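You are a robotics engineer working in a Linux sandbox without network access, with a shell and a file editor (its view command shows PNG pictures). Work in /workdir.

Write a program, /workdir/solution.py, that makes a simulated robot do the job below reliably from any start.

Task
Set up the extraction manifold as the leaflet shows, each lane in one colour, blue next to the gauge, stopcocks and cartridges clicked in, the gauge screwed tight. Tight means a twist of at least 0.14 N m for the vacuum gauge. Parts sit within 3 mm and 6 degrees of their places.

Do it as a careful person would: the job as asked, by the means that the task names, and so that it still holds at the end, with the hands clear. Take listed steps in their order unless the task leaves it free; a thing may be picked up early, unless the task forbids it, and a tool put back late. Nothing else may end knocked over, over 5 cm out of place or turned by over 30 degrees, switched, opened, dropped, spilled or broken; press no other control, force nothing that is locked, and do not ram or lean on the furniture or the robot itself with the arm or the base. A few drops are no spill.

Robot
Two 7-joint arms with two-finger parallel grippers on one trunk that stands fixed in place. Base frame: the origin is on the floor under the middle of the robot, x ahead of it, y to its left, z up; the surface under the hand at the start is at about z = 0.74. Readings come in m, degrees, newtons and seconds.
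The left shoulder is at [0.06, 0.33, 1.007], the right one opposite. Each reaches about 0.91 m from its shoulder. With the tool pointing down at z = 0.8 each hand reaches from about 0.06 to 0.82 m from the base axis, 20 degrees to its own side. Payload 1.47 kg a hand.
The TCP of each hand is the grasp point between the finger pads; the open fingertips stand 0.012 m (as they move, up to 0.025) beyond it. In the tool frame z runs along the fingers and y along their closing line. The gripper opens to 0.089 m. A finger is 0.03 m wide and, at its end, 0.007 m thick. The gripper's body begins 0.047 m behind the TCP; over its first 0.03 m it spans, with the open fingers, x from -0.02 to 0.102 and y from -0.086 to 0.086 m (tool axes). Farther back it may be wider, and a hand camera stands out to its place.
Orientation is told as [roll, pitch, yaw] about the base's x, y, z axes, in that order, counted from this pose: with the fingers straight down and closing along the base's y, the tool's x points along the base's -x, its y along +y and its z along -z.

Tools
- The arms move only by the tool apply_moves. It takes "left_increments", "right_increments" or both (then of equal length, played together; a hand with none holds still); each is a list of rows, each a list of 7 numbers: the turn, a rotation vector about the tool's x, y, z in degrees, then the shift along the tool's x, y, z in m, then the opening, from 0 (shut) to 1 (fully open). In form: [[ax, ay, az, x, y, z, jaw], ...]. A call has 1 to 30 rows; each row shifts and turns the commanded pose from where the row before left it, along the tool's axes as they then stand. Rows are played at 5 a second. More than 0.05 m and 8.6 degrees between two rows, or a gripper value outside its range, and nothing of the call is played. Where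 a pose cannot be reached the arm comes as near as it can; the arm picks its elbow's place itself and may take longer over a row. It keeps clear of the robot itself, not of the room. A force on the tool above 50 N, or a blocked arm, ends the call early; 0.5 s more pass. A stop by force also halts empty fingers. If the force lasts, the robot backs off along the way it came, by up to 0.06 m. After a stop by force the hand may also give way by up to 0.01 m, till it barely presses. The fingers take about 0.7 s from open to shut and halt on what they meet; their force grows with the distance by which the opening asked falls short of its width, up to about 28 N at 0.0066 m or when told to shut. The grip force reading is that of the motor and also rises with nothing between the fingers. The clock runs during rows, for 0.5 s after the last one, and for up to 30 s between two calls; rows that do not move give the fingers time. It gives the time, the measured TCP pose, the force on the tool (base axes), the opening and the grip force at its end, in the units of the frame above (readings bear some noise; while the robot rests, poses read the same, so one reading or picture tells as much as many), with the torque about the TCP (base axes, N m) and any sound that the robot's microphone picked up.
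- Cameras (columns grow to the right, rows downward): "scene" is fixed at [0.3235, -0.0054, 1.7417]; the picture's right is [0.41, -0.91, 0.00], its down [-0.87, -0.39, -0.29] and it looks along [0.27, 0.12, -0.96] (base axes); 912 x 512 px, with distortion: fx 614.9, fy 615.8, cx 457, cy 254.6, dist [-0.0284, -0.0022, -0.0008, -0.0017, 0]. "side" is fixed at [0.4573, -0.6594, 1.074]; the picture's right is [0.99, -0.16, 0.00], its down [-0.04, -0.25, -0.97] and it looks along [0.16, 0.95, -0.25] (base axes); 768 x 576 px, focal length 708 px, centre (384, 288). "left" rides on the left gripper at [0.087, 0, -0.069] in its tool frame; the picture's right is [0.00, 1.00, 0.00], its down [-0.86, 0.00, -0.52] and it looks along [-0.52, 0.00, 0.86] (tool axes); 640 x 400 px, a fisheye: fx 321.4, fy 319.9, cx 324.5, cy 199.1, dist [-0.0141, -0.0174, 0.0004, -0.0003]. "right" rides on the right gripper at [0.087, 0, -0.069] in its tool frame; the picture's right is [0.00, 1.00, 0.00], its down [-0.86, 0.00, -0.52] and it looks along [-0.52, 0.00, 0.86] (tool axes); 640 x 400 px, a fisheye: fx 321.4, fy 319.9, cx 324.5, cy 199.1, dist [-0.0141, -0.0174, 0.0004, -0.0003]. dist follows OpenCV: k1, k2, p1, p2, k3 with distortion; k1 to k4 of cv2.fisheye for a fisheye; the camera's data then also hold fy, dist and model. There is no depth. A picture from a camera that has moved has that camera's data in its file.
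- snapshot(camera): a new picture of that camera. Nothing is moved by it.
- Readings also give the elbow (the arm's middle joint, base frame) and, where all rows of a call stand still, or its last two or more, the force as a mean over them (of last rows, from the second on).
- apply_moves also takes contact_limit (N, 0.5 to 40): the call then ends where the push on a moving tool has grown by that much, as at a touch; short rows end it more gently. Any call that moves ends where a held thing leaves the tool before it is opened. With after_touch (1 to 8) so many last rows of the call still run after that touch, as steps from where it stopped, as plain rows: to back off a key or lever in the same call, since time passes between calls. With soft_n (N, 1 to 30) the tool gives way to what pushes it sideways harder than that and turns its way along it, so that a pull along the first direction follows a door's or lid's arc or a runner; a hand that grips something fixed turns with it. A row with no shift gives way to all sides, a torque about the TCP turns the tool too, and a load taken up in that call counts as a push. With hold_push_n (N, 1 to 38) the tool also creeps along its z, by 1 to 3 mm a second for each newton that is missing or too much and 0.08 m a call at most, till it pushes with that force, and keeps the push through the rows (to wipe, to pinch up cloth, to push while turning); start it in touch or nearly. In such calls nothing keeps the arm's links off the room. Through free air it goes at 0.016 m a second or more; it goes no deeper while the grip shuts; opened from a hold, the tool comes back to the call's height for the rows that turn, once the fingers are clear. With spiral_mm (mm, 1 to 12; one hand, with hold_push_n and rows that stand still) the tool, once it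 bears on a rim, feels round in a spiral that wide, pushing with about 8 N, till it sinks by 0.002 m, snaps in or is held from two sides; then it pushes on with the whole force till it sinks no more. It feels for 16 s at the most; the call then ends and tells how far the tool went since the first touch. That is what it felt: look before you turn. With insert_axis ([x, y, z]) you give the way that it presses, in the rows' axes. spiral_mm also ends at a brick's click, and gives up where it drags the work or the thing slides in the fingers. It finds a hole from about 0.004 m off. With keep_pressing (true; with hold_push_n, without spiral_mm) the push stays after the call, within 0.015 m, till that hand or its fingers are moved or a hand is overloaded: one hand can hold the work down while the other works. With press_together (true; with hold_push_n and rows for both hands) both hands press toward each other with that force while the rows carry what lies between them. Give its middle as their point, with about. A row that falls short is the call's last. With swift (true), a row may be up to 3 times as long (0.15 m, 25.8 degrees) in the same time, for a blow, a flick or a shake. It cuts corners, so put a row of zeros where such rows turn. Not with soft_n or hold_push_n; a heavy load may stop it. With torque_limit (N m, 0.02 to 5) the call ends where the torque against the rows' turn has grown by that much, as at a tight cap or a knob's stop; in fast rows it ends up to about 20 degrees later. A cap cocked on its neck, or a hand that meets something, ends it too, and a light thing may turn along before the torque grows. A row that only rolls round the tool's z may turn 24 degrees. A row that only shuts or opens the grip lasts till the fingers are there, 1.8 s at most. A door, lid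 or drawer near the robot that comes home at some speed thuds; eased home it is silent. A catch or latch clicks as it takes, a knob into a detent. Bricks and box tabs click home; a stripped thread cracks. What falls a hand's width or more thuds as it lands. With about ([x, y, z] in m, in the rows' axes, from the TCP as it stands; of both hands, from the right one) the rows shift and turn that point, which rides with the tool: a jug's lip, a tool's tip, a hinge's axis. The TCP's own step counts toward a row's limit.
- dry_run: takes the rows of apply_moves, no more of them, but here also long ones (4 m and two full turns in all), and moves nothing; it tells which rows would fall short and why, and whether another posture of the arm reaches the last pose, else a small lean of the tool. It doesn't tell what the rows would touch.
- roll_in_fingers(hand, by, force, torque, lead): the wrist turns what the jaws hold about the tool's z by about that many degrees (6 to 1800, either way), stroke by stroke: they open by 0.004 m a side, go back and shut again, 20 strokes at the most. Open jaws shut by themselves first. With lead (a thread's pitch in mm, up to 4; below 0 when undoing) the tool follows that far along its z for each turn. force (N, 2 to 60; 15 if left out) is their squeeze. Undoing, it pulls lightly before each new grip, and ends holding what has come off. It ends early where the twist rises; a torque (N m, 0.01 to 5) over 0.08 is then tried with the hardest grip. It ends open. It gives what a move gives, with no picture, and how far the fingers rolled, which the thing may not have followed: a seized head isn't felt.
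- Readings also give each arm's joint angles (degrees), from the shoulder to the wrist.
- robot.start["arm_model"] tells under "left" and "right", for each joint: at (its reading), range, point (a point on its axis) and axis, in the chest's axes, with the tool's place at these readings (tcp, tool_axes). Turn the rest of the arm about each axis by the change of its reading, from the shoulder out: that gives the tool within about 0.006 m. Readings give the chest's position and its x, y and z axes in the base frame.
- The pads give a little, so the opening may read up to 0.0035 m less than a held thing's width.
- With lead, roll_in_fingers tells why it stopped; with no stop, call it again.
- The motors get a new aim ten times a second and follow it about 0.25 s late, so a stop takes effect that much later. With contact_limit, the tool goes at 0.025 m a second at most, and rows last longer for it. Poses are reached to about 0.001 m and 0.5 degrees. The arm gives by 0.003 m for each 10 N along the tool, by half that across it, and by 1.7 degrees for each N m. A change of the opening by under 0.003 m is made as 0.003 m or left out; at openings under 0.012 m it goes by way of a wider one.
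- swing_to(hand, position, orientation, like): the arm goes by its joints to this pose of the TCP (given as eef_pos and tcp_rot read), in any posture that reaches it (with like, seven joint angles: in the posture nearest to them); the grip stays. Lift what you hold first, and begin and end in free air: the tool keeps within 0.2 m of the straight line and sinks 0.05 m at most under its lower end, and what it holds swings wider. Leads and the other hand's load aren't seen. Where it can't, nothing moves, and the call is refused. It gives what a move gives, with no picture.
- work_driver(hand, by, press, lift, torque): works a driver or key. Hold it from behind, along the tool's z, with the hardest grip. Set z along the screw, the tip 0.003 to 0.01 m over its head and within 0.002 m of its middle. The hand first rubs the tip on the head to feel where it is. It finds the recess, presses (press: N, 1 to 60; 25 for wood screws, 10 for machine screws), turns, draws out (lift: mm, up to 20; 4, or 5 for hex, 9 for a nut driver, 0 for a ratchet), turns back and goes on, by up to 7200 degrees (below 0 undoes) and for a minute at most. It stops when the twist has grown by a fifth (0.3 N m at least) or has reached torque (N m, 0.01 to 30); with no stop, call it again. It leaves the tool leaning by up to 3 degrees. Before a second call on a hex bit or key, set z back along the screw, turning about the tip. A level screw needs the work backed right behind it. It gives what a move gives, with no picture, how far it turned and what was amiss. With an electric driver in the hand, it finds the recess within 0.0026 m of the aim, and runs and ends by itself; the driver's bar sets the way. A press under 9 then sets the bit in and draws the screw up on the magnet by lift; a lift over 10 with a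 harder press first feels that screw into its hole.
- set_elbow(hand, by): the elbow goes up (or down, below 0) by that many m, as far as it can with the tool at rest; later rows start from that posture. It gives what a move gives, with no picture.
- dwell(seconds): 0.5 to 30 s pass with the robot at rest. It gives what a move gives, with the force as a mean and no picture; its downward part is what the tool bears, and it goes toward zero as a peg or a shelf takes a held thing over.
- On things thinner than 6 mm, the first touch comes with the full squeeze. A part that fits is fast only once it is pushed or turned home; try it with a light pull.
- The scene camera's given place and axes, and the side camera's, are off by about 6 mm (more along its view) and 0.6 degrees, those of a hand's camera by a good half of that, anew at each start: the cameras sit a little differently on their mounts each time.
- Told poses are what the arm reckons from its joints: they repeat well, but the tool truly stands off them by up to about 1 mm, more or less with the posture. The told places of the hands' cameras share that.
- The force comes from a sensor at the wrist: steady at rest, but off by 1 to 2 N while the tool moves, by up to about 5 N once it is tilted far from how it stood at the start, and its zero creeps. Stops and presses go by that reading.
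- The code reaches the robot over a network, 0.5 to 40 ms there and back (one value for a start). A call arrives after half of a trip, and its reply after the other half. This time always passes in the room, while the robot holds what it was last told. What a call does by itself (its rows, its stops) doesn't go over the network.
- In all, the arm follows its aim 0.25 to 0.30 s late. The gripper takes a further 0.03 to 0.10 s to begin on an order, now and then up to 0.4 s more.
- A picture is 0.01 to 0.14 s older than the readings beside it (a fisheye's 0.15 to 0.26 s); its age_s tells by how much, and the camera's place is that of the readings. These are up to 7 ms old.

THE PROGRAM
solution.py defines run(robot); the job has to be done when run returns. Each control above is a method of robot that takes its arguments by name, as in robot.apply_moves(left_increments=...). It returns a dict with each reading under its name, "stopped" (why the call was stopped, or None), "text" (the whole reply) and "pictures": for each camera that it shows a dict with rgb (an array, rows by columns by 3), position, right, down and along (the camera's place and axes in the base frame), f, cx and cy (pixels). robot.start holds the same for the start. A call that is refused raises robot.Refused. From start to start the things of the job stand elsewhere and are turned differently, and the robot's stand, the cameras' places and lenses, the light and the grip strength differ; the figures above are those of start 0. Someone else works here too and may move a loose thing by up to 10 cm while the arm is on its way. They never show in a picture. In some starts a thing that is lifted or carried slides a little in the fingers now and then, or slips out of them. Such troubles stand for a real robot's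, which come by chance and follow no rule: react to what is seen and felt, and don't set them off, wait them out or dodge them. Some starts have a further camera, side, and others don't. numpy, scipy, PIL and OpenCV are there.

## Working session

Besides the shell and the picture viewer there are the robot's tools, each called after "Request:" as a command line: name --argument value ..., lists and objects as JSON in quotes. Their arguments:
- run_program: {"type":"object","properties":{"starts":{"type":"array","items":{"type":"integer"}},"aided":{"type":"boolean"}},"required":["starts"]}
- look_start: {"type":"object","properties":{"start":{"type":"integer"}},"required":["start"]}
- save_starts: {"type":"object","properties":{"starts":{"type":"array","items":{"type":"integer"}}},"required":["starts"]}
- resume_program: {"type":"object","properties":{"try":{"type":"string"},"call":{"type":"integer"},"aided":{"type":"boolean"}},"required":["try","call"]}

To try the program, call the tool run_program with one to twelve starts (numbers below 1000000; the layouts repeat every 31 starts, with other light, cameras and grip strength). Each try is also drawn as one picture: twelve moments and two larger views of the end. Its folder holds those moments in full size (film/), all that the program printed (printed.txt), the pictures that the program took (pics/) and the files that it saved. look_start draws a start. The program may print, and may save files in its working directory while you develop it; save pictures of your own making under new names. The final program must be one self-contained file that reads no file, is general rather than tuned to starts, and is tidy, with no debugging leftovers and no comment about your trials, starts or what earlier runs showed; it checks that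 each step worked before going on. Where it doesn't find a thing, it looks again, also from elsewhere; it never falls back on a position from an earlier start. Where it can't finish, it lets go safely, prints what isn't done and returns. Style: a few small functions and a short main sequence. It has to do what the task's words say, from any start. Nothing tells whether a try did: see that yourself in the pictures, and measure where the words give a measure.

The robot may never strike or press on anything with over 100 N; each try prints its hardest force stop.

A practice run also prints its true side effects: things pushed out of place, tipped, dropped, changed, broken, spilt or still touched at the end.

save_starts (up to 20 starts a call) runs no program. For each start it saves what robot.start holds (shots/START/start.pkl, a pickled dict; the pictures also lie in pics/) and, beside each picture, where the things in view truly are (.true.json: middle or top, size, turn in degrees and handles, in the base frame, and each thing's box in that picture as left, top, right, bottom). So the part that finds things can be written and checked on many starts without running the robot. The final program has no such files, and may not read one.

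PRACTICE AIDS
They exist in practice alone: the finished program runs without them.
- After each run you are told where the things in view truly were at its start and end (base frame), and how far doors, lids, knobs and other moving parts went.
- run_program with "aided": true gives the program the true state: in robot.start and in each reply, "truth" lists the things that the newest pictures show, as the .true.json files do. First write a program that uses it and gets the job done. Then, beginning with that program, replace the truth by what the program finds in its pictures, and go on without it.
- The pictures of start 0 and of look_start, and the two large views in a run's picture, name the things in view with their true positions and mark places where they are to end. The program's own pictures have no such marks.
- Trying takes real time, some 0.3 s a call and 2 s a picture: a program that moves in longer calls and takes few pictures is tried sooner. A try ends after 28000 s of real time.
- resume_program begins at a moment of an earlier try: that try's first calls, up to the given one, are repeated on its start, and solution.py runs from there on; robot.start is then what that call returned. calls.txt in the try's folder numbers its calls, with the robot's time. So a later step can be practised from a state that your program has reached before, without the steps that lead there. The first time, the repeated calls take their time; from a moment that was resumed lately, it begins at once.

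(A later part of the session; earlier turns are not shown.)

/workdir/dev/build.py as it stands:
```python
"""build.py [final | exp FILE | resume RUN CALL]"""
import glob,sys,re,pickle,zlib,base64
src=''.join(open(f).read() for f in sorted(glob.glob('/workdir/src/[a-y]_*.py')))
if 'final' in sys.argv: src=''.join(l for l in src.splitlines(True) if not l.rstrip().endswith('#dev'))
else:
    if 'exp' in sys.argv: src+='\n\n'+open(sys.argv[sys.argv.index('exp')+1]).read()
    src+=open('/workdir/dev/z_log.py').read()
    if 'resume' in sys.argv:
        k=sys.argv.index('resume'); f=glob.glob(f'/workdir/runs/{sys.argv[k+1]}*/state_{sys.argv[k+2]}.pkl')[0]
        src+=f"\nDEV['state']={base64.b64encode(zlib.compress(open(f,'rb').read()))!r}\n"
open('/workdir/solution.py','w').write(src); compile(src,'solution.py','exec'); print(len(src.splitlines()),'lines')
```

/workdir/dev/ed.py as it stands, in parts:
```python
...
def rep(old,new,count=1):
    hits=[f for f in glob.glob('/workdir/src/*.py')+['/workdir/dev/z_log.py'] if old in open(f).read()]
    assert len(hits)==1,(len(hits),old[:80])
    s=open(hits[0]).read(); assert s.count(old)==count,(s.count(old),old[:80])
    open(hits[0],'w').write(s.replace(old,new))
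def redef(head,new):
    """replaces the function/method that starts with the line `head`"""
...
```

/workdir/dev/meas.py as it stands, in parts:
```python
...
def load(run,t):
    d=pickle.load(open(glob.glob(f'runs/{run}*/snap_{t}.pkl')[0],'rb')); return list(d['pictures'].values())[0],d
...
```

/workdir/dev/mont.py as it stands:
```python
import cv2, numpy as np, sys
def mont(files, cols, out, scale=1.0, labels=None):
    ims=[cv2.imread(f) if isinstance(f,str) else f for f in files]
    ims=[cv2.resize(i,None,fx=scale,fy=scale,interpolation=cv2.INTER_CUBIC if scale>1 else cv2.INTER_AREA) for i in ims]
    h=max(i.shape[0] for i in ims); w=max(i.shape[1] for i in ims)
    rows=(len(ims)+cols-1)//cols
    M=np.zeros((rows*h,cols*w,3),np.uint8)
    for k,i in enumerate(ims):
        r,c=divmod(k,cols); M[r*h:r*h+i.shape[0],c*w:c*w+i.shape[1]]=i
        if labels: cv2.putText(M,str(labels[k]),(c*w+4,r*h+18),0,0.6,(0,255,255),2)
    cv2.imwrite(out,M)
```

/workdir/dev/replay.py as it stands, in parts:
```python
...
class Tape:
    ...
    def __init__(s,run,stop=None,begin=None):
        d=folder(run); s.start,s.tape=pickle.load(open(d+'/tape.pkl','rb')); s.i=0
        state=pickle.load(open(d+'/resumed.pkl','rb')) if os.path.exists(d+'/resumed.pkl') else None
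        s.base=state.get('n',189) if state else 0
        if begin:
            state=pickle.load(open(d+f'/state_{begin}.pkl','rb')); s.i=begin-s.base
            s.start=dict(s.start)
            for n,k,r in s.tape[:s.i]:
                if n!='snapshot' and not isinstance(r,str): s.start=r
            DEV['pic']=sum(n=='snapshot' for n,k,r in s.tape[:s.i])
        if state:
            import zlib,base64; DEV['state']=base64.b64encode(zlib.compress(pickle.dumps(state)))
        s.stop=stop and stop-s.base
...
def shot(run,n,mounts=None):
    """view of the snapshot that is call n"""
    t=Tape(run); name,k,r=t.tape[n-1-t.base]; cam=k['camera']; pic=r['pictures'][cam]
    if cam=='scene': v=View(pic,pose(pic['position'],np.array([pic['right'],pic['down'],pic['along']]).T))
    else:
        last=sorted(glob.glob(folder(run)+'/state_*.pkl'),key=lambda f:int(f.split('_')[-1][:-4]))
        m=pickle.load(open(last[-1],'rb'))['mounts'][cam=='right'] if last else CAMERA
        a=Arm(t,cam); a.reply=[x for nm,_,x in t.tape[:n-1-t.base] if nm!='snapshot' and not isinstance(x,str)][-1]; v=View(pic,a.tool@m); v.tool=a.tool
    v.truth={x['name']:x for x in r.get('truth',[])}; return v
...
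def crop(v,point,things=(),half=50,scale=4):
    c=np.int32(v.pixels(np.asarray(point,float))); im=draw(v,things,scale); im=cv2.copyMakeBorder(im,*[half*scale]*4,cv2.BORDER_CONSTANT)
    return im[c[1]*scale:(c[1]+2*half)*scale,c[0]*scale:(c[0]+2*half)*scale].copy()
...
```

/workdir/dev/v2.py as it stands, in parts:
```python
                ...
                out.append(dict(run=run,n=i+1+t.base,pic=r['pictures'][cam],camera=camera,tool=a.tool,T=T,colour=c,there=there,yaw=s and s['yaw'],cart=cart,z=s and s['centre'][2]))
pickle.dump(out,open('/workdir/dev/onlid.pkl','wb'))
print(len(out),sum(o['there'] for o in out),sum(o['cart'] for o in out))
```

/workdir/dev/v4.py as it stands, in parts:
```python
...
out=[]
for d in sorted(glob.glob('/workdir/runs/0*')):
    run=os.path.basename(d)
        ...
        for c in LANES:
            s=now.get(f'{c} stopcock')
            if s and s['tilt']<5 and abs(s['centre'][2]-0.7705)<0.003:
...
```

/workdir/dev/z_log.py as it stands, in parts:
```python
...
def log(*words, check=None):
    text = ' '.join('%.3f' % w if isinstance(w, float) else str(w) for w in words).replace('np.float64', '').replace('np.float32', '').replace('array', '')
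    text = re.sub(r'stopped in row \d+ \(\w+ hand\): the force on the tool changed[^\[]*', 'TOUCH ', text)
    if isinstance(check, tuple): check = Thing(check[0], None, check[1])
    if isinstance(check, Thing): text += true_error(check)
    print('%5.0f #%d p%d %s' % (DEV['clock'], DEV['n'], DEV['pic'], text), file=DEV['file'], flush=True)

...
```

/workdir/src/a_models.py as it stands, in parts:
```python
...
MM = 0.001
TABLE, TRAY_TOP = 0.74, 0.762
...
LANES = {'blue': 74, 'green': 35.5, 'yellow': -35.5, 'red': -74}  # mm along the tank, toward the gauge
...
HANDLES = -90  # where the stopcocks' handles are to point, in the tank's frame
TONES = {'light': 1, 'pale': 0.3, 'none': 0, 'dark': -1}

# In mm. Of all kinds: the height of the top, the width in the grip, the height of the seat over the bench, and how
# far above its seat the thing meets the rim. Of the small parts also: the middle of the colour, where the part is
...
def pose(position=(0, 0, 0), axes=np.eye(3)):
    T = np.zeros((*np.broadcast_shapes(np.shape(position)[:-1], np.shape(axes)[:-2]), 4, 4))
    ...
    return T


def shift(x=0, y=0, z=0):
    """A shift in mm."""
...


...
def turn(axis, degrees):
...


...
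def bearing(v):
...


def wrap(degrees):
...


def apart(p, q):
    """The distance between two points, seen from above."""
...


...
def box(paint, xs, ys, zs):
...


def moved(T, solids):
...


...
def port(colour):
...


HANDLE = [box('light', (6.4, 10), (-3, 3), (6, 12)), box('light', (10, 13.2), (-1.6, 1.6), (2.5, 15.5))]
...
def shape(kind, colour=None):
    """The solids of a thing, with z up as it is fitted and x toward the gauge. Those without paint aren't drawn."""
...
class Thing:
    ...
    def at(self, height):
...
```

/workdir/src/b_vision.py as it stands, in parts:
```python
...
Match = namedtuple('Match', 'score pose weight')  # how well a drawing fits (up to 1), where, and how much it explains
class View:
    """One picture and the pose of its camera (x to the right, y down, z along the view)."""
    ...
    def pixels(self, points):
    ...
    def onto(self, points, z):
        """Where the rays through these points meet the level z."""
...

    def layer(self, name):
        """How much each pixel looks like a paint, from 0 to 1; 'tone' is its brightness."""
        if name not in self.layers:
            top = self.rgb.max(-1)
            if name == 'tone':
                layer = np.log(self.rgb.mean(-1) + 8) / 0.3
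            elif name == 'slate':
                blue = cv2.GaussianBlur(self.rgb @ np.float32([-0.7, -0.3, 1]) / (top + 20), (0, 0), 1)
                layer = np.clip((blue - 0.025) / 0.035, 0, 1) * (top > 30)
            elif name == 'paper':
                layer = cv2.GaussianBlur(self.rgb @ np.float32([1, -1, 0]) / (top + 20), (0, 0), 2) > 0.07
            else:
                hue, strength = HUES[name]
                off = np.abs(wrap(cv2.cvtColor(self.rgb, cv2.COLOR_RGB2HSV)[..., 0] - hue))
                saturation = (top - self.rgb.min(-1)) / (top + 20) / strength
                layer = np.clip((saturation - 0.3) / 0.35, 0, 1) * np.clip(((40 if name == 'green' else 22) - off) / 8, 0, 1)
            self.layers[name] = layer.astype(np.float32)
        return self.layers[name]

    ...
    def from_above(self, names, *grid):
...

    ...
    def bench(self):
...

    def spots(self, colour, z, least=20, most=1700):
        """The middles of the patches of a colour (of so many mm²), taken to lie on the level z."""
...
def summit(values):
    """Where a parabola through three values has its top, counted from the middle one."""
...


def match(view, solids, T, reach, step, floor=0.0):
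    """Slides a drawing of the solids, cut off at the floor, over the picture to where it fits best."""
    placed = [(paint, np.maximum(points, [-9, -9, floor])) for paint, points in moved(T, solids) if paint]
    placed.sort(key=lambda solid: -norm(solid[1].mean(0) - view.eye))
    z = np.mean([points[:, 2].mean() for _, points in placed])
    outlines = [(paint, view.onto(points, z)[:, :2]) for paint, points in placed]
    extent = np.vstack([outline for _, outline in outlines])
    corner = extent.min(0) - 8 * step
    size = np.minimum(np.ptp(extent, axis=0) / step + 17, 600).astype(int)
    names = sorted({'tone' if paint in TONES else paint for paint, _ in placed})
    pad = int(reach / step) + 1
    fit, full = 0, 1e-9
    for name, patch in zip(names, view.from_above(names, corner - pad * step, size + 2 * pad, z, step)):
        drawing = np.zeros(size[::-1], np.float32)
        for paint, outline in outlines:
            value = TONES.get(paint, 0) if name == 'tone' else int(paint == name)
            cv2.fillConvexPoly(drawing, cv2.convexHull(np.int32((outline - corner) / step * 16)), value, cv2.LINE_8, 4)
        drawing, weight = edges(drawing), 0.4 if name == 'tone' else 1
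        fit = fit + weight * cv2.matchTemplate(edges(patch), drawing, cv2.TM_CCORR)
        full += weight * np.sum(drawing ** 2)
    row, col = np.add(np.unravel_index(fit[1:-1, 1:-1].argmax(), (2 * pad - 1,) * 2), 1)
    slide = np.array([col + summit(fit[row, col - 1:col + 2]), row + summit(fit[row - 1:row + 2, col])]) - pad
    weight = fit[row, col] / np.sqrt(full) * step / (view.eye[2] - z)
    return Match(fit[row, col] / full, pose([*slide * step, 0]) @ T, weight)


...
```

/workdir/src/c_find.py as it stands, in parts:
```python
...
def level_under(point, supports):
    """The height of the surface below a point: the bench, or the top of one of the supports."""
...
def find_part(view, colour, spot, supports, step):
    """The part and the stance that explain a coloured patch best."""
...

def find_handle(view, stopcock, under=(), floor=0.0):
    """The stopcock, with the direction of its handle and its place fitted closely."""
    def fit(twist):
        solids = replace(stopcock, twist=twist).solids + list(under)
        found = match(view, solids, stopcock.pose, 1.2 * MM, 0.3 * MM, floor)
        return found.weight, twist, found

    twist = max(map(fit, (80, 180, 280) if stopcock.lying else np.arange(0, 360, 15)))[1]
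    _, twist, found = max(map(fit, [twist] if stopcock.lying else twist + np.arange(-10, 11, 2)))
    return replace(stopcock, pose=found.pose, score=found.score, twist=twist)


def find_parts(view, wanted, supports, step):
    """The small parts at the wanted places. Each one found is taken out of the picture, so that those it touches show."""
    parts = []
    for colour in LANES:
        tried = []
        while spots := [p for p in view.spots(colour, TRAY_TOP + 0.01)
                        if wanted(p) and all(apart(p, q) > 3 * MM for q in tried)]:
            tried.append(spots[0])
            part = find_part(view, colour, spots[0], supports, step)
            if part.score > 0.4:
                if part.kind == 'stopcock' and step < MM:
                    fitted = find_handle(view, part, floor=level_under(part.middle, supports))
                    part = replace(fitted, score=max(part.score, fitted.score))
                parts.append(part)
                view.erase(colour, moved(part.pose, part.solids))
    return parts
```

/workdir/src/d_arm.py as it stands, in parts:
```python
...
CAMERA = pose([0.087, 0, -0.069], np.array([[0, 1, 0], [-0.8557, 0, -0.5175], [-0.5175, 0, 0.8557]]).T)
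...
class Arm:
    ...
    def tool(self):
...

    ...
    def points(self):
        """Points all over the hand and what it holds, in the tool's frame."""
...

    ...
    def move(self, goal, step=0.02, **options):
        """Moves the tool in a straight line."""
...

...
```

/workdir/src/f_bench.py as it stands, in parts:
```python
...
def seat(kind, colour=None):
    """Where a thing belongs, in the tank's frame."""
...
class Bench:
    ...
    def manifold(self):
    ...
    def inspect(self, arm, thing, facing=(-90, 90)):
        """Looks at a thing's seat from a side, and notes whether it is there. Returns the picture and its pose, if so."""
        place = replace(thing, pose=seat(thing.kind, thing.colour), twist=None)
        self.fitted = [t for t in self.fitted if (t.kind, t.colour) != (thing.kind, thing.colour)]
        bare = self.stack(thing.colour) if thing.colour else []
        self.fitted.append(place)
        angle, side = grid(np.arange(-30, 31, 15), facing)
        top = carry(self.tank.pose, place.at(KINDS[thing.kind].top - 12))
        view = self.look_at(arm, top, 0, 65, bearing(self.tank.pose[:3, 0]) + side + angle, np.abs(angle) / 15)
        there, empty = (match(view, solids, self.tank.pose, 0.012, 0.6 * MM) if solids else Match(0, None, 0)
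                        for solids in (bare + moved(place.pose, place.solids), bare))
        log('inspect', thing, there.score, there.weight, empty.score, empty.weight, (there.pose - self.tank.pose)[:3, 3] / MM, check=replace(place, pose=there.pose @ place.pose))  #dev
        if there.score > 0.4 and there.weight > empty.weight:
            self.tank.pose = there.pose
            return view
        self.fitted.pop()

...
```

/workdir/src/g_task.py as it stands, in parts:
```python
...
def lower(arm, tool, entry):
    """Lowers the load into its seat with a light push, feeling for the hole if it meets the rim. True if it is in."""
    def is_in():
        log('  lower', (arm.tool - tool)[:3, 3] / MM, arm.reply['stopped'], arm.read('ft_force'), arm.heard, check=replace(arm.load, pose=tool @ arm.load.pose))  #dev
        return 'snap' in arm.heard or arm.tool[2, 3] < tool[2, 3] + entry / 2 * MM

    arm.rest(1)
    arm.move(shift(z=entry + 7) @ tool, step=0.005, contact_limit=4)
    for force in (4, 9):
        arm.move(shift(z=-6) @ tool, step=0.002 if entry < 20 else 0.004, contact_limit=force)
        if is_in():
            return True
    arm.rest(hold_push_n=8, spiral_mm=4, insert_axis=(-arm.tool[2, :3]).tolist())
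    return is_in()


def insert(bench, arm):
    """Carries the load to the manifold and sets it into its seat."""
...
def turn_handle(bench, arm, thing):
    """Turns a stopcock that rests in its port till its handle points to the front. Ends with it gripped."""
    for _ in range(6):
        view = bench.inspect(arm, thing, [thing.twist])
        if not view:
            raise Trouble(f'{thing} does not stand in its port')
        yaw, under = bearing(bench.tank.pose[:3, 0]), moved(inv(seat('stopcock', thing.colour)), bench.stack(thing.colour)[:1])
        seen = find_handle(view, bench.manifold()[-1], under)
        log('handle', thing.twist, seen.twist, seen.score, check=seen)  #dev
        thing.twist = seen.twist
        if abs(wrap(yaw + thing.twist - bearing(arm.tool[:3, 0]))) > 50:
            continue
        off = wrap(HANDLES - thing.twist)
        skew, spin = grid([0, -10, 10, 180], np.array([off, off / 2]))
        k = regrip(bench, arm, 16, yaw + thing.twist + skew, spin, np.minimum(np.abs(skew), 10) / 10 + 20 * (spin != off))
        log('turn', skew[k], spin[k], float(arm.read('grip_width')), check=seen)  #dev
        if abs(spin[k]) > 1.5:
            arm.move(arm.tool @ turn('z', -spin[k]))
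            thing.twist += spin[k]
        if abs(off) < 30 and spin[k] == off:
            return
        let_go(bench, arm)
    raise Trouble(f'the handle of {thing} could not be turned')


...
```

View /workdir/view/a.png

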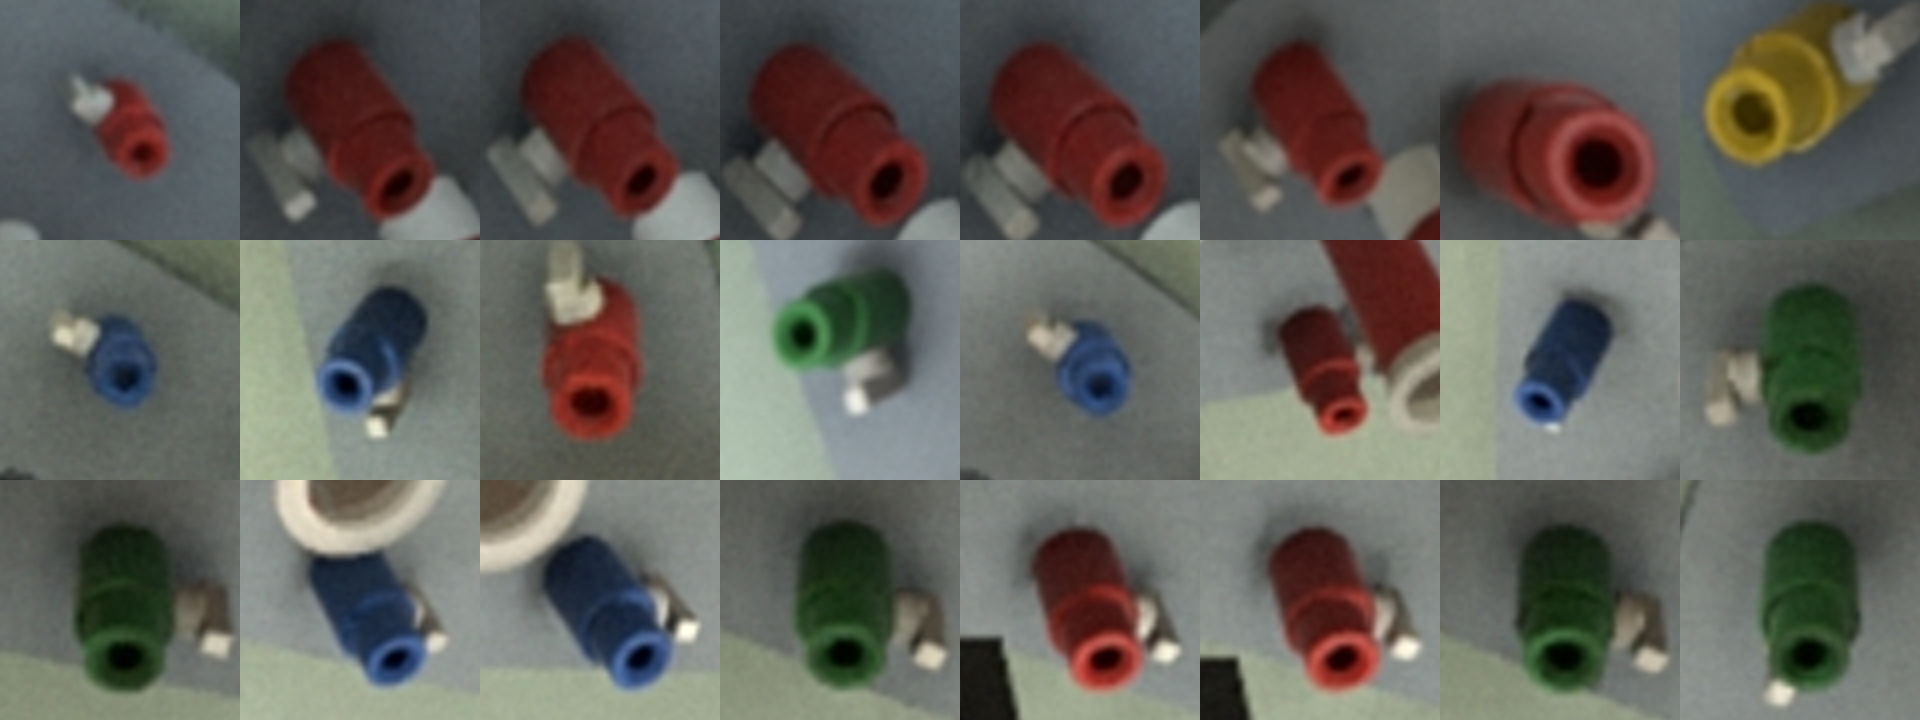

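```bash
cd /workdir/dev && cat > v5.py <<'E'
from replay import *
D=[o for o in pickle.load(open('/workdir/dev/intray.pkl','rb')) if o['dist']>0.11]
def current(v,sc): return find_handle(v,sc,floor=TRAY_TOP).twist
def lumi(v,sc,s1=0.8,s2=2.5,top=1,side=0.4,body=-0.6,hidden=0):
    """plain correlation with an unsaturated min-channel picture"""
    step=0.3*MM; z=sc.at(12)[2]; n=130; corner=sc.at(12)[:2]-n/2*step
    if 'w' not in v.layers: v.layers['w']=np.log(v.rgb.min(-1)+8).astype(np.float32)
    dog=lambda im: cv2.GaussianBlur(im,(0,0),s1)-cv2.GaussianBlur(im,(0,0),s2*3)
    pad=4; patch=dog(v.from_above(['w'],corner-pad*step,(n+2*pad,)*2,z,step)[0])
    def fit(tw):
        solids=[(body,p) for _,p in shape('stopcock','red')[1:]]+[(side,p) for _,p in moved(turn('z',tw),HANDLE)]
        solids=moved(sc.pose,solids); solids.sort(key=lambda s:-norm(s[1].mean(0)[:2]-v.eye[:2]))
        k=max(i for i,s in enumerate(solids) if s[0]==side)
        solids.insert(k+1,moved(sc.pose@turn('z',tw),[box(top,(10,13.2),(-1.6,1.6),(15.4,15.5))])[0])
        d=np.zeros((n,n),np.float32)
        for val,p in solids: cv2.fillConvexPoly(d,cv2.convexHull(np.int32((v.onto(p,z)[:,:2]-corner)/step*16)),val,cv2.LINE_8,4)
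        return cv2.matchTemplate(patch,dog(d),cv2.TM_CCORR_NORMED).max(),tw
    tw=max(map(fit,np.arange(0,360,10)))[1]
    return max(map(fit,tw+np.arange(-8,9,2)))[1]
S=[]
for o in D:
    v=View(o['pic'],o['camera']); T=pose(o['T'][:3,3]); sc=Thing('stopcock',o['colour'],T)
    m=match(v,sc.solids,T,0.008,0.5*MM,TRAY_TOP); sc.pose=m.pose
    if m.score>0.45: S.append((o,v,sc,bearing(o['T'][:3,0])))
print(len(S))
def ev(name,f):
    e=np.array([wrap(f(v,sc)-tw) for o,v,sc,tw in S]); near=np.array([o['dist']<0.19 for o,*_ in S])
    print(name,'| near',near.sum(),'bad',(np.abs(e[near])>15).sum(),'med %.1f'%np.median(np.abs(e[near])),'| far',(~near).sum(),'bad',(np.abs(e[~near])>20).sum(),flush=True); return e
ev('current',current)
for kw in [{},dict(side=0.2),dict(side=0.1,top=1.5),dict(side=0.3,top=2),dict(s2=1.5),dict(s2=1.5,side=0.2,top=1.5),dict(s1=1.5,s2=2,side=0.2,top=1.5),dict(body=-1,side=0.3)]:
    e=ev(kw,lambda v,sc:lumi(v,sc,**kw))
E
python3 v5.py
```

```text
90
current | near 55 bad 30 med 92.0 | far 35 bad 19
{} | near 55 bad 12 med 4.0 | far 35 bad 10
{'side': 0.2} | near 55 bad 5 med 4.0 | far 35 bad 8
{'side': 0.1, 'top': 1.5} | near 55 bad 6 med 4.0 | far 35 bad 10
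{'side': 0.3, 'top': 2} | near 55 bad 6 med 4.0 | far 35 bad 13
{'s2': 1.5} | near 55 bad 7 med 3.0 | far 35 bad 15
{'s2': 1.5, 'side': 0.2, 'top': 1.5} | near 55 bad 0 med 2.0 | far 35 bad 8
{'s1': 1.5, 's2': 2, 'side': 0.2, 'top': 1.5} | near 55 bad 4 med 4.0 | far 35 bad 8
{'body': -1, 'side': 0.3} | near 55 bad 8 med 4.0 | far 35 bad 13
```

```bash
cd /workdir && cat dev/ed.py && python3 - <<'E'
import sys; sys.path.insert(0,'dev')
from ed import *
rep("""            elif name == 'slate':""","""            elif name == 'shade':
                layer = np.log(self.rgb.min(-1) + 8) / 10
            elif name == 'slate':""")
rep("""from 0 to 1; 'tone' is its brightness.\"\"\"""","""from 0 to 1; 'tone' and 'shade' are its brightness.\"\"\"""")
rep("""    names = sorted({'tone' if paint in TONES else paint for paint, _ in placed})""",
"""    names = sorted({'tone' if paint in TONES else 'shade' if paint in SHADES else paint for paint, _ in placed})""")
rep("""            value = TONES.get(paint, 0) if name == 'tone' else int(paint == name)""",
"""            value = {'tone': TONES, 'shade': SHADES}.get(name, {name: 1}).get(paint, 0)""")
rep("""TONES = {'light': 1, 'pale': 0.3, 'none': 0, 'dark': -1}
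""","""TONES = {'light': 1, 'pale': 0.3, 'none': 0, 'dark': -1}
SHADES = {'body': -0.06, 'flank': 0.02, 'lit': 0.15}  # of a stopcock and its white handle
""")
E
cd dev && cat > v6.py <<'E'
from replay import *
def new(view, stopcock, under=(), floor=0.0):
    def fit(twist):
        knob, lever = moved(stopcock.pose @ turn('z', twist), HANDLE)
        top = lever[1][np.argsort(lever[1][:, 2])[4:]]
        solids = [('body', points) for _, points in moved(stopcock.pose, [*shape('stopcock', stopcock.colour), *under])]
        return match(view, solids + [('flank', knob[1]), ('flank', lever[1]), ('lit', top)], np.eye(4), 1.2 * MM, 0.3 * MM, floor)
    twists = (80, 180, 280) if stopcock.lying else np.arange(0, 360, 10)
    weights = [fit(twist).weight for twist in twists]
    k = np.argmax(weights)
    twist = twists[k] + (0 if stopcock.lying else 10 * summit(np.roll(weights, 1 - k)[:3]))
    found = fit(twist)
    return replace(stopcock, pose=found.pose @ stopcock.pose, twist=twist, score=found.score)
D=[o for o in pickle.load(open('/workdir/dev/intray.pkl','rb')) if o['dist']>0.11]
S=[]
for o in D:
    v=View(o['pic'],o['camera']); T=pose(o['T'][:3,3]); sc=Thing('stopcock',o['colour'],T)
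    m=match(v,sc.solids,T,0.008,0.5*MM,TRAY_TOP); sc.pose=m.pose
    if m.score>0.45: S.append((o,v,sc,bearing(o['T'][:3,0])))
L=[]
for o in pickle.load(open('/workdir/dev/onlid.pkl','rb')):
    v=View(o['pic'],o['camera']); c=o['colour']
    T=shift(1,-1)@o['T']@seat('stopcock',c); under=moved(inv(seat('stopcock',c))@seat('lid'),port(c)); sc=Thing('stopcock',c,T)
    dark=lambda s:[('dark',p) for _,p in s]
    rough=match(v,dark(sc.solids+under),T,0.012,0.6*MM); empty=match(v,dark(under),T,0.012,0.6*MM)
    print('%s%s %.2f %.2f'%(c[0],'+' if o['there'] else '-',rough.score,rough.weight/empty.weight),end=' | ')
    sc.pose=rough.pose
    if o['there']: L.append((o,v,sc,under,wrap(o['yaw']-90-bearing(o['tool'][:3,0]))))
print()
for sh in [(-0.06,0.02,0.15),(-0.06,0.01,0.1),(-0.06,0.01,0.2),(-0.04,0.01,0.1),(-0.08,0.02,0.12),(-0.06,0.0,0.06)]:
    SHADES.update(zip(('body','flank','lit'),sh))
    e=np.array([wrap(new(v,sc,floor=TRAY_TOP).twist-tw) for o,v,sc,tw in S]); near=np.array([o['dist']<0.19 for o,*_ in S])
    print(sh,'| near',near.sum(),'bad',(np.abs(e[near])>15).sum(),'med %.1f'%np.median(np.abs(e[near])),'| far',(~near).sum(),'bad',(np.abs(e[~near])>20).sum(),end=' ')
    e=np.array([wrap(bearing(o['T'][:3,0])+new(v,sc,u).twist-o['yaw']+90) for o,v,sc,u,f in L]); m=np.abs([x[-1] for x in L])<35
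    print('| lid',m.sum(),'%.1f %.1f %.1f'%(e[m].mean(),e[m].std(),np.abs(e[m]).max()),e[~m].round(),flush=True)
E
python3 v6.py
```

```text
import glob
def rep(old,new,count=1):
    hits=[f for f in glob.glob('/workdir/src/*.py')+['/workdir/dev/z_log.py'] if old in open(f).read()]
    assert len(hits)==1,(len(hits),old[:80])
    s=open(hits[0]).read(); assert s.count(old)==count,(s.count(old),old[:80])
    open(hits[0],'w').write(s.replace(old,new))
def redef(head,new):
    """replaces the function/method that starts with the line `head`"""
    hits=[f for f in glob.glob('/workdir/src/*.py') if '\n'+head in open(f).read()]
    assert len(hits)==1,(len(hits),head)
    L=open(hits[0]).read().split('\n'); i=[k for k,l in enumerate(L) if l.startswith(head)]; assert len(i)==1,head
    i=i[0]; ind=len(head)-len(head.lstrip()); j=i+1
    while j<len(L) and (not L[j].strip() or len(L[j])-len(L[j].lstrip())>ind): j+=1
    while not L[j-1].strip(): j-=1
    if not new:
        while j<len(L) and not L[j].strip(): j+=1
    open(hits[0],'w').write('\n'.join(L[:i]+(new.strip('\n').split('\n') if new else [])+L[j:]))
b+ 0.72 1.49 | b+ 0.91 1.68 | b+ 0.87 1.55 | g+ 0.90 1.64 | g+ 0.89 1.52 | g+ 0.90 1.62 | y+ 0.46 1.16 | y+ 0.69 1.45 | y+ 0.65 1.27 | b+ 0.82 1.64 | b+ 0.86 1.54 | r+ 0.85 1.63 | r+ 0.87 1.56 | g- 0.48 0.61 | g+ 0.83 1.56 | g+ 0.87 1.52 | g+ 0.78 1.34 | g+ 0.80 1.65 | y- 0.30 0.82 | y+ 0.38 1.22 | y+ 0.59 1.49 | y+ 0.59 1.50 | b+ 0.67 1.18 | b+ 0.94 1.60 | b+ 0.67 1.26 | b+ 0.83 1.57 | b+ 0.86 1.26 | b+ 0.78 1.48 | b+ 0.88 1.35 | b+ 0.67 1.61 | b+ 0.79 1.44 | b+ 0.73 1.46 | b+ 1.04 1.50 | b+ 0.77 1.58 | b+ 0.77 1.49 | b+ 0.84 1.49 | g- 0.42 0.59 | g- 0.42 0.59 | g- 0.43 0.61 | g- 0.43 0.59 | g- 0.43 0.59 | 
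(-0.06, 0.02, 0.15) | near 55 bad 0 med 2.1 | far 35 bad 10 | lid 29 -1.4 1.2 3.6 [-110.   72.  -53.  -52.  -17.]
(-0.06, 0.01, 0.1) | near 55 bad 1 med 2.5 | far 35 bad 8 | lid 29 -1.3 1.2 3.5 [-110.   71.  -53.  -52.  -17.]
(-0.06, 0.01, 0.2) | near 55 bad 0 med 2.0 | far 35 bad 12 | lid 29 -1.7 1.9 4.9 [-110.   84.  -52.  -53.  -16.]
(-0.04, 0.01, 0.1) | near 55 bad 0 med 2.2 | far 35 bad 9 | lid 29 -1.4 1.3 3.8 [-110.   72.  -53.  -52.  -17.]
(-0.08, 0.02, 0.12) | near 55 bad 4 med 2.7 | far 35 bad 9 | lid 29 -1.2 1.1 3.2 [-110.   71.  -53.  -52.  -17.]
(-0.06, 0.0, 0.06) | near 55 bad 4 med 2.8 | far 35 bad 8 | lid 29 -1.3 1.1 3.4 [-111.   84.  -53.  -51.  -16.]
```

```bash
cd /workdir/dev && cat > v7.py <<'E'
from replay import *
for o in pickle.load(open('/workdir/dev/onlid.pkl','rb')):
    v=View(o['pic'],o['camera']); c=o['colour']
    T=shift(1,-1)@o['T']@seat('stopcock',c); under=moved(inv(seat('stopcock',c))@seat('lid'),port(c)); sc=Thing('stopcock',c,T)
    dark=lambda s:[('body',p) for _,p in s]
    rough=match(v,dark(sc.solids+under),T,0.012,0.6*MM); empty=match(v,dark(under),T,0.012,0.6*MM)
    print('%s%s %.2f %.2f %s'%(c[0],'+' if o['there'] else '-',rough.score,rough.weight/empty.weight,((rough.pose-T)[:2,3]/MM+[1,-1]).round().astype(int)),end=' | ')
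E
python3 v7.py
```

```text
b+ 0.92 1.41 [1 1] | b+ 1.28 1.63 [0 1] | b+ 1.14 1.49 [0 1] | g+ 1.17 1.52 [1 1] | g+ 1.17 1.61 [1 1] | g+ 1.08 1.59 [0 0] | y+ 0.98 1.30 [1 0] | y+ 1.34 1.59 [0 0] | y+ 1.25 1.49 [ 1 -1] | b+ 1.03 1.52 [1 1] | b+ 1.02 1.50 [-1  1] | r+ 1.26 1.67 [ 2 -1] | r+ 1.26 1.52 [ 1 -2] | g- 0.46 0.63 [-1  1] | g+ 1.04 1.78 [0 1] | g+ 0.95 1.54 [0 0] | g+ 0.98 1.39 [0 1] | g+ 0.89 1.66 [1 0] | y- 0.61 0.64 [0 0] | y+ 0.83 1.43 [ 2 -1] | y+ 1.13 1.61 [0 0] | y+ 1.06 1.54 [ 0 -1] | b+ 0.73 1.21 [0 2] | b+ 1.13 1.95 [0 1] | b+ 0.74 1.22 [0 2] | b+ 0.96 1.58 [0 2] | b+ 1.00 1.50 [-1  1] | b+ 0.97 1.51 [0 2] | b+ 1.09 1.52 [0 1] | b+ 0.72 1.33 [1 1] | b+ 0.92 1.53 [0 1] | b+ 0.85 1.44 [0 1] | b+ 1.14 1.82 [-1  1] | b+ 0.88 1.48 [0 1] | b+ 0.88 1.48 [0 1] | b+ 0.92 1.42 [-1  2] | g- 0.49 0.59 [0 0] | g- 0.48 0.58 [ 1 -1] | g- 0.48 0.58 [ 1 -1] | g- 0.50 0.58 [0 0] | g- 0.49 0.57 [0 0] | 
```

```bash
cd /workdir && python3 - <<'E'
import sys; sys.path.insert(0,'dev')
from ed import *
redef('def find_handle(','''
def shaded(solids):
    return [('body', points) for _, points in solids]


def find_handle(view, stopcock, under=(), floor=0.0):
    """Where a stopcock's handle points, told by brightness: the colour fades next to the white."""
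    def weight(twist):
        (_, knob), (_, lever) = moved(stopcock.pose @ turn('z', twist), HANDLE)
        handle = [('flank', knob), ('flank', lever), ('lit', lever[np.argsort(lever[:, 2])[4:]])]
        return match(view, body + handle, np.eye(4), 1.2 * MM, 0.3 * MM, floor).weight

    body = shaded(moved(stopcock.pose, [*shape('stopcock', stopcock.colour), *under]))
    if stopcock.lying:
        return max((80, 180, 280), key=weight)
    weights = [weight(twist) for twist in range(0, 360, 10)]
    k = np.argmax(weights)
    return 10 * (k + summit(np.roll(weights, 1 - k)[:3]))
''')
rep("""                    fitted = find_handle(view, part, floor=level_under(part.middle, supports))
                    part = replace(fitted, score=max(part.score, fitted.score))
""","""                    floor = level_under(part.middle, supports)
                    part.twist = find_handle(view, part, floor=floor)
                    score, part.pose, _ = match(view, part.solids, part.pose, 1.2 * MM, 0.3 * MM, floor)
                    part.score = max(part.score, score)
""")
E
cd dev && cat > v8.py <<'E'
from replay import *
def old(view, stopcock, floor):
    return max((80,180,280),key=lambda tw: match(view, replace(stopcock, twist=tw).solids, stopcock.pose, 1.2 * MM, 0.3 * MM, floor).weight)
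out=[]; import collections; C=collections.Counter(); ims=[]; lab=[]
for d in sorted(glob.glob('/workdir/runs/0*')):
    run=os.path.basename(d)
    if not os.path.exists(d+'/tape.pkl'): continue
    start,tape=pickle.load(open(d+'/tape.pkl','rb'))
    prev=None
    for i,(name,k,r) in enumerate(tape):
        if isinstance(r,str): continue
        if name!='snapshot': prev=r; continue
        cam=k['camera']
        if cam=='scene' or prev is None: continue
        a=Arm(type('R',(),{'start':start}),cam); a.reply=prev; camera=a.tool@CAMERA
        now={x['name']:x for x in r.get('truth',[])}
        for c in LANES:
            s=now.get(f'{c} stopcock')
            if s and s['tilt']>80 and s['centre'][2]<0.752 and C[run,c]<5:
                p=np.array(s['centre']); v=View(r['pictures'][cam],camera); dist=norm(p-v.eye); px=v.pixels(p)
                if 0.12<dist<0.22 and 200<px[0]<440 and 30<px[1]<235:
                    sp=[q for q in v.spots(c,TRAY_TOP+0.01) if apart(v.onto(q,p[2]),p)<0.012]
                    if not sp: continue
                    part=find_part(v,c,sp[0],[],0.7*MM); C[run,c]+=1
                    if part.kind!='stopcock': print('not',run,i,c,part); continue
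                    o,n=old(v,part,TABLE),find_handle(v,part,floor=TABLE); out.append(o==n)
                    if o!=n or len(out)%6==0: ims.append(crop(v,p,half=30,scale=4)); lab.append(f'{o}/{n}'); ims.append(crop(v,p,[moved(part.pose@turn('z',n),HANDLE[1:])],half=30,scale=4)); lab.append('')
print(len(out),sum(out)); mont(ims[:32],8,'/workdir/view/a.png',0.8,lab[:32])
E
python3 v8.py
```

```text
37 33
```

View /workdir/view/a.png

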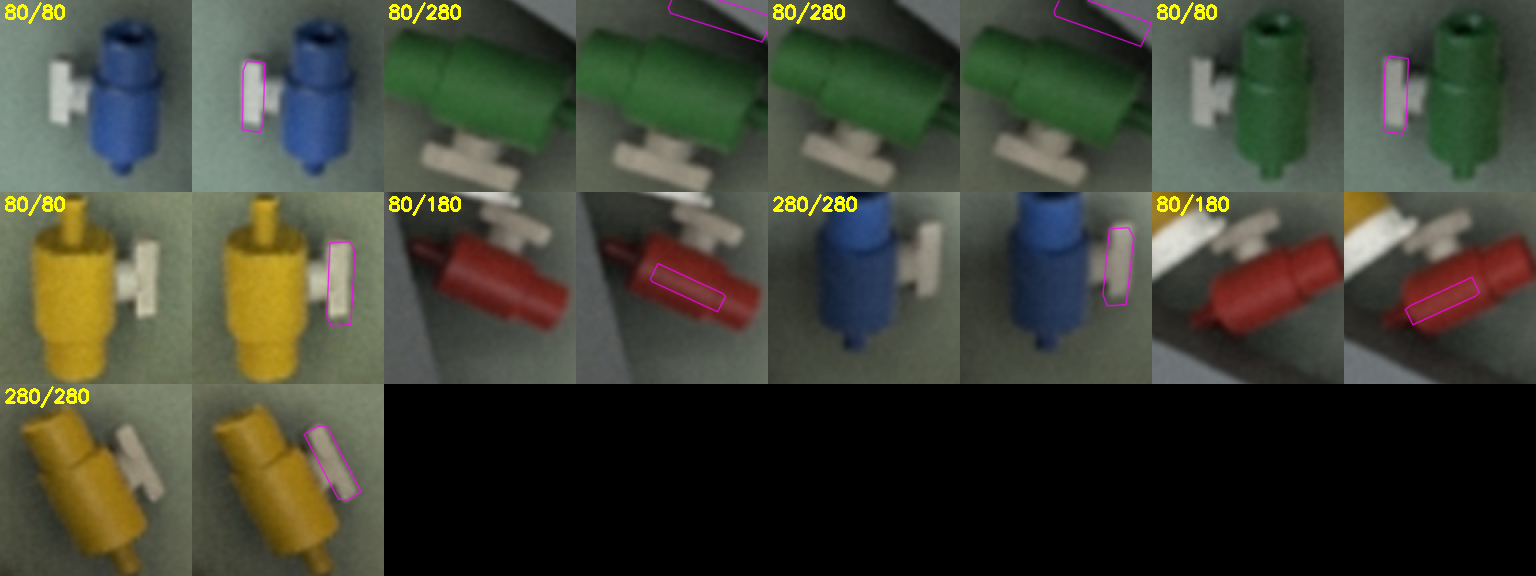

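```bash
cd /workdir && python3 - <<'E'
import sys; sys.path.insert(0,'dev')
from ed import *
redef('def find_handle(','''
def find_handle(view, stopcock, under=(), floor=0.0):
    """Where a stopcock's handle points. If it stands, brightness tells that best: colour fades next to the white."""
    def weight(twist):
        solids = moved(stopcock.pose, replace(stopcock, twist=twist).solids + list(under))
        if not stopcock.lying:
            (_, knob), (_, lever) = moved(stopcock.pose @ turn('z', twist), HANDLE)
            solids = shaded(s for s in solids if s[0] in LANES) + [('flank', knob), ('flank', lever), ('lit', lever[1::2])]
        return match(view, solids, np.eye(4), 1.2 * MM, 0.3 * MM, floor).weight

    if stopcock.lying:
        return max((80, 180, 280), key=weight)
    weights = [weight(twist) for twist in range(0, 360, 10)]
    k = np.argmax(weights)
    return 10 * (k + summit(np.roll(weights, 1 - k)[:3]))
''')
rep("""        there, empty = (match(view, solids, self.tank.pose, 0.012, 0.6 * MM) if solids else Match(0, None, 0)
                        for solids in (bare + moved(place.pose, place.solids), bare))
""","""        paint = shaded if thing.kind == 'stopcock' else list
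        there, empty = (match(view, paint(solids), self.tank.pose, 0.012, 0.6 * MM) if solids else Match(0, None, 0)
                        for solids in (bare + moved(place.pose, place.solids), bare))
""")
rep("""        seen = find_handle(view, bench.manifold()[-1], under)
        log('handle', thing.twist, seen.twist, seen.score, check=seen)  #dev
        thing.twist = seen.twist
        if abs(wrap(yaw + thing.twist - bearing(arm.tool[:3, 0]))) > 50:
            continue
""","""        twist, facing = find_handle(view, bench.manifold()[-1], under), bearing(arm.tool[:3, 0]) - yaw
        log('handle', thing.twist, twist, facing, check=(seen := replace(bench.manifold()[-1], twist=twist)))  #dev
        if abs(wrap(twist - facing)) > 50:
            thing.twist = facing + 100
            continue
        thing.twist = twist
""")
rep("""arm.tool[2, 3] < tool[2, 3] + entry / 2 * MM""","""arm.tool[2, 3] < tool[2, 3] + short * MM""")
rep("""    def is_in():
""","""    def is_in(short):
""")
rep("""    for force in (4, 9):
        arm.move(shift(z=-6) @ tool, step=0.002 if entry < 20 else 0.004, contact_limit=force)
        if is_in():
""","""    for force, short in ((4, 2.5), (9, min(entry - 1.5, 5))):
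        arm.move(shift(z=-6) @ tool, step=0.002 if entry < 20 else 0.004, contact_limit=force)
        if is_in(short):
""")
rep("""    return is_in()
""","""    return is_in(short)
""")
E
python3 dev/build.py resume 016_start26 397
```

```text
1495 lines
```

Request:
resume_program --try "016_start26" --call 397 --aided true

```text
start 26: the program ran to its end; ended at 1094 s after 265 calls; force stops 0; side effects: none; picture: runs/017_start26/film.png
truly, at the start (base frame, m): manifold tank middle [0.67, 0.243, 0.795], turned -78.0 degrees; tube rack middle [0.321, -0.089, 0.778], turned -67.0 degrees; manifold lid middle [0.506, 0.18, 0.768], turned 70.0 degrees; red collection tube middle [0.688, -0.235, 0.78], turned 90.0 degrees; yellow collection tube middle [0.596, -0.235, 0.78], turned 90.0 degrees; green collection tube middle [0.734, -0.235, 0.78], turned 90.0 degrees; blue collection tube middle [0.642, -0.235, 0.78], turned 90.0 degrees; red stopcock middle [0.638, -0.155, 0.77], turned -90.0 degrees; red cartridge middle [0.652, -0.301, 0.748], turned 69.0 degrees; yellow stopcock middle [0.78, -0.173, 0.745], turned -45.0 degrees; yellow cartridge middle [0.696, -0.291, 0.748], turned 29.0 degrees; green stopcock middle [0.676, -0.119, 0.745], turned 86.0 degrees; green cartridge middle [0.578, -0.344, 0.748], turned 30.0 degrees; blue stopcock middle [0.592, -0.155, 0.77], turned -90.0 degrees; blue cartridge middle [0.804, -0.266, 0.748], turned 47.0 degrees; vacuum gauge middle [0.546, -0.195, 0.78], turned -90.0 degrees
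truly, at the end (base frame, m): manifold tank middle [0.369, 0.007, 0.795], turned -77.0 degrees; tube rack middle [0.365, 0.029, 0.788], turned -77.0 degrees; manifold lid middle [0.364, 0.03, 0.848], turned -77.0 degrees; red collection tube middle [0.349, 0.1, 0.788], turned 73.0 degrees; yellow collection tube middle [0.358, 0.063, 0.788], turned 28.0 degrees; green collection tube middle [0.373, -0.006, 0.788], turned 101.0 degrees; blue collection tube middle [0.381, -0.042, 0.788], turned 88.0 degrees; red stopcock middle [0.345, 0.101, 0.867], turned -77.0 degrees; red cartridge middle [0.546, -0.059, 0.748], turned -113.0 degrees; yellow stopcock middle [0.353, 0.064, 0.867], turned -77.0 degrees; yellow cartridge middle [0.357, 0.064, 0.91], turned 178.0 degrees; green stopcock middle [0.368, -0.005, 0.867], turned -80.0 degrees; green cartridge middle [0.372, -0.003, 0.912], turned 166.0 degrees; blue stopcock middle [0.376, -0.042, 0.867], turned -74.0 degrees; blue cartridge middle [0.38, -0.041, 0.91], turned -39.0 degrees; vacuum gauge middle [0.393, -0.104, 0.858], turned -99.0 degrees
Trouble: the right arm refused a move: it found no way there; nothing moved.
Trouble: the right arm refused a move: it found no way there; nothing moved.
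Trouble: the right arm refused a move: it found no way there; nothing moved.
Trouble: the right arm refused a move: it found no way there; nothing moved.
Trouble: the right arm refused a move: it found no way there; nothing moved.
Trouble: the right arm refused a move: it found no way there; nothing moved.
Stopped: gave up on the red cartridge. Not fitted: the red cartridge
```

```bash
cd /workdir && grep -v "survey\|plan " runs/017_start26/log.txt | cut -c1-190 | head -70
```

```text
    0 #397 p0 ===== the blue cartridge
  700 #400 p1 hover the blue cartridge 3.393 False ((0.8268932), ([-3.227,  0.229,  0.   ]), None) [err [-1.2 -1.5  0.5] tilt 88]
  705 #402 p1 descended [ 0.178  0.085 -1.496] TOUCH 
  706 #403 p1 gripped the blue cartridge 0.015 0.019 0.031
  708 #404 p1 lifted 0.015 [err [-0.9 -1.7  0.4] tilt 88]
  711 #407 p2 measure cartridge 4 4 4 [-1.561 -0.79   0.279] [err [ 0.1 -1.4  0.3] yaw -0.5]
  719 #413 p2   lower [-0.463  0.231  6.488] TOUCH [-0.3  0.3  1.9]  [err [ 0.9 -0.3 -4.5]]
  720 #414 p2   lower [-0.263  0.131  4.188] TOUCH [-0.7  0.2  1.4]  [err [ 0.9 -0.3 -2.5] tilt 1]
  723 #415 p2 press [ 0.396 -0.055  0.918] None [-2.9 -3.4 20.6] heard: snap
  731 #422 p3 inspect the blue cartridge 0.7110572 0.118 0.27263924 0.023 [-0.88   0.247  0.   ] [err [-0.9 -0.   1.5]]
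  731 #422 p3 FITTED the blue cartridge [err [-0.9 -0.   1.5]]
  731 #422 p3 ===== the green cartridge
  737 #426 p4 hover the green cartridge 1.101 False ((0.9355442), ([-1.562,  1.096,  0.   ]), None) [err [-0.9 -0.8  0.5] tilt 88]
  741 #428 p4 descended [-0.064 -0.406 -1.402] TOUCH 
  743 #429 p4 gripped the green cartridge 0.015 0.019 0.031
  744 #430 p4 lifted 0.015 [err [-0.9 -1.2  0. ] tilt 88]
  751 #435 p5 measure cartridge 3 3 3 [0.716 0.887 0.209] [err [ 0.3 -1.7  0.2] yaw -0.3]
  760 #441 p5   lower [-0.028 -0.142  7.836] TOUCH [-1.6  0.1  0.9]  [err [ 0.8  0.1 -6.5]]
  762 #442 p5   lower [-0.128 -0.142  5.036] TOUCH [-2.   0.2  0.2]  [err [ 0.8  0.1 -3.5]]
  771 #443 p5    text: ['the right tool went since the first touch: [0.0006, 0.0021, -0.0031]', 'heard: snap', 'stopped in row 2 (right hand): it sank and bears again, or is held from two si
  771 #443 p5   lower [0.572 2.358 1.336] stopped in row 2 (right hand): it sank and bears again, or is held from two sides; the commanded pose is now the measured one [-3.7 -1.4  0.7] heard
  779 #450 p6 inspect the green cartridge 0.63101107 0.104 0.23852801 0.020 [-0.67   3.047  0.   ] [err [-0.8  1.1 -0.5] tilt 1]
  779 #450 p6 FITTED the green cartridge [err [-0.8  1.1 -0.5] tilt 1]
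  779 #450 p6 ===== the yellow cartridge
  783 #453 p7 hover the yellow cartridge 4.682 False ((0.9330749), ([-2.848, -0.574,  0.   ]), None) [err [-1.  -2.4  0.5] tilt 88]
  788 #455 p7 descended [-0.654  0.02  -1.32 ] TOUCH 
  789 #456 p7 gripped the yellow cartridge 0.015 0.019 0.025
  790 #457 p7 lifted 0.015 [err [-2.2 -1.   0.2] tilt 88]
  797 #462 p8 measure cartridge 2 2 2 [1.991 0.48  0.084] [err [ 0.6 -0.5  0.1] yaw -0.2]
  807 #468 p8   lower [ 0.135 -0.418 10.001] TOUCH [-2.   0.   0.7]  [err [ 0.4  0.5 -7.5]]
  809 #469 p8   lower [ 0.235 -0.518  6.001] TOUCH [-1.3 -0.1  0.3]  [err [ 0.4  0.5 -3.5]]
  826 #470 p8    text: ['the right tool went since the first touch: [0.0002, 0.0013, -0.0017]']
  826 #470 p8   lower [0.335 0.782 3.701] None [-8.2 -5.5  9.9]  [err [ 0.4 -0.5 -2.5] tilt 3]
  829 #471 p8 press [0.339 0.067 0.911] None [-9.8 -9.4 26.6] heard: snap
  839 #478 p9 inspect the yellow cartridge 0.8136204 0.135 0.43768367 0.037 [-0.093  0.038  0.   ] [err [-0.7  0.6  1.5]]
  839 #478 p9 FITTED the yellow cartridge [err [-0.7  0.6  1.5]]
  839 #478 p9 ===== the red cartridge
  844 #481 p10 hover the red cartridge 1.342 False ((0.9700293), ([3.082, 2.348, 0.   ]), None) [err [ 1.2 -0.3  0.5] tilt 88]
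  848 #483 p10 descended [ 0.446 -0.545 -1.602] TOUCH 
  850 #484 p10 gripped the red cartridge 0.015 0.019 0.031
  851 #485 p10 lifted 0.015 [err [0.7 0.4 0.2] tilt 88]
  856 #490 p11 measure cartridge 1 1 1 [ 0.306  0.963 -0.   ] [err [ 1.4 -0.5 -0. ] yaw -0.4]
  857 #492 p11 REFUSED swing_to it found no way there; nothing moved
  857 #492 p11 TROUBLE the right arm refused a move: it found no way there; nothing moved
  863 #496 p11 put down [-0.554 -0.097  1.218] [err [-1.   0.  -0.6] tilt 88]
  876 #506 p13 inspect the red cartridge 0.13347295 0.022 0.8817057 0.075 [-1.999 -0.433  0.   ] [err [-198.9  163.3  163.5] tilt 89]
  880 #511 p14 hover the red cartridge 0.827 False ((0.93394905), ([0.213, 0.534, 0.   ]), None) [err [-0.7 -0.5  0.5] tilt 89]
  884 #513 p14 descended [ 0.892  0.049 -1.302] TOUCH 
  886 #514 p14 gripped the red cartridge 0.014 0.019 0.031
  887 #515 p14 lifted 0.014 [err [ 0.1 -0.4 -0.1] tilt 89]
  892 #519 p15 measure cartridge 1 1 1 [-0.832 -1.672  0.   ] [err [ 0.6 -0.6  0. ] yaw -0.9]
  893 #521 p15 REFUSED swing_to it found no way there; nothing moved
  893 #521 p15 TROUBLE the right arm refused a move: it found no way there; nothing moved
  899 #525 p15 put down [ 0.309 -0.223  0.917] [err [ 0.   0.  -0.6] tilt 89]
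  913 #535 p17 inspect the red cartridge 0.11798825 0.020 0.7620268 0.065 [6.184 1.236 0.   ] [err [-189.8  163.   163.5] tilt 89]
  919 #540 p18 hover the red cartridge 1.831 False ((0.94052064), ([ 1.261, -0.077,  0.   ]), None) [err [ 1.1 -0.4  0.5] tilt 89]
  923 #542 p18 descended [ 0.149 -0.016 -1.702] TOUCH 
  924 #543 p18 gripped the red cartridge 0.014 0.019 0.031
  926 #544 p18 lifted 0.014 [err [ 1.  -0.8 -0.3] tilt 89]
  933 #549 p19 measure cartridge 1 1 1 [-0.823 -1.561  0.   ] [err [ 0.7 -0.7  0. ] yaw -0.9]
  936 #552 p19 REFUSED swing_to it found no way there; nothing moved
  936 #552 p19 TROUBLE the right arm refused a move: it found no way there; nothing moved
  946 #558 p19 put down [0.262 0.156 1.416] [err [ 0.2 -1.  -1.6] tilt 89]
  961 #568 p21 inspect the red cartridge 0.11761042 0.020 0.7693174 0.065 [6.395 1.959 0.   ] [err [-190.3  161.5  163.5] tilt 89]
  965 #573 p22 hover the red cartridge 0.832 False ((0.9721891), ([ 1.379, -0.901,  0.   ]), None) [err [ 0.5 -1.4  0.5] tilt 89]
  969 #575 p22 descended [ 0.469 -0.337 -1.502] TOUCH 
  971 #576 p22 gripped the red cartridge 0.014 0.019 0.031
  972 #577 p22 lifted 0.014 [err [ 1.1 -0.8 -0.4] tilt 89]
  979 #582 p23 measure cartridge 1 1 1 [-0.674 -0.922  0.   ] [err [ 1.3 -0.7  0. ] yaw -0.5]
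  982 #585 p23 REFUSED swing_to it found no way there; nothing moved
```

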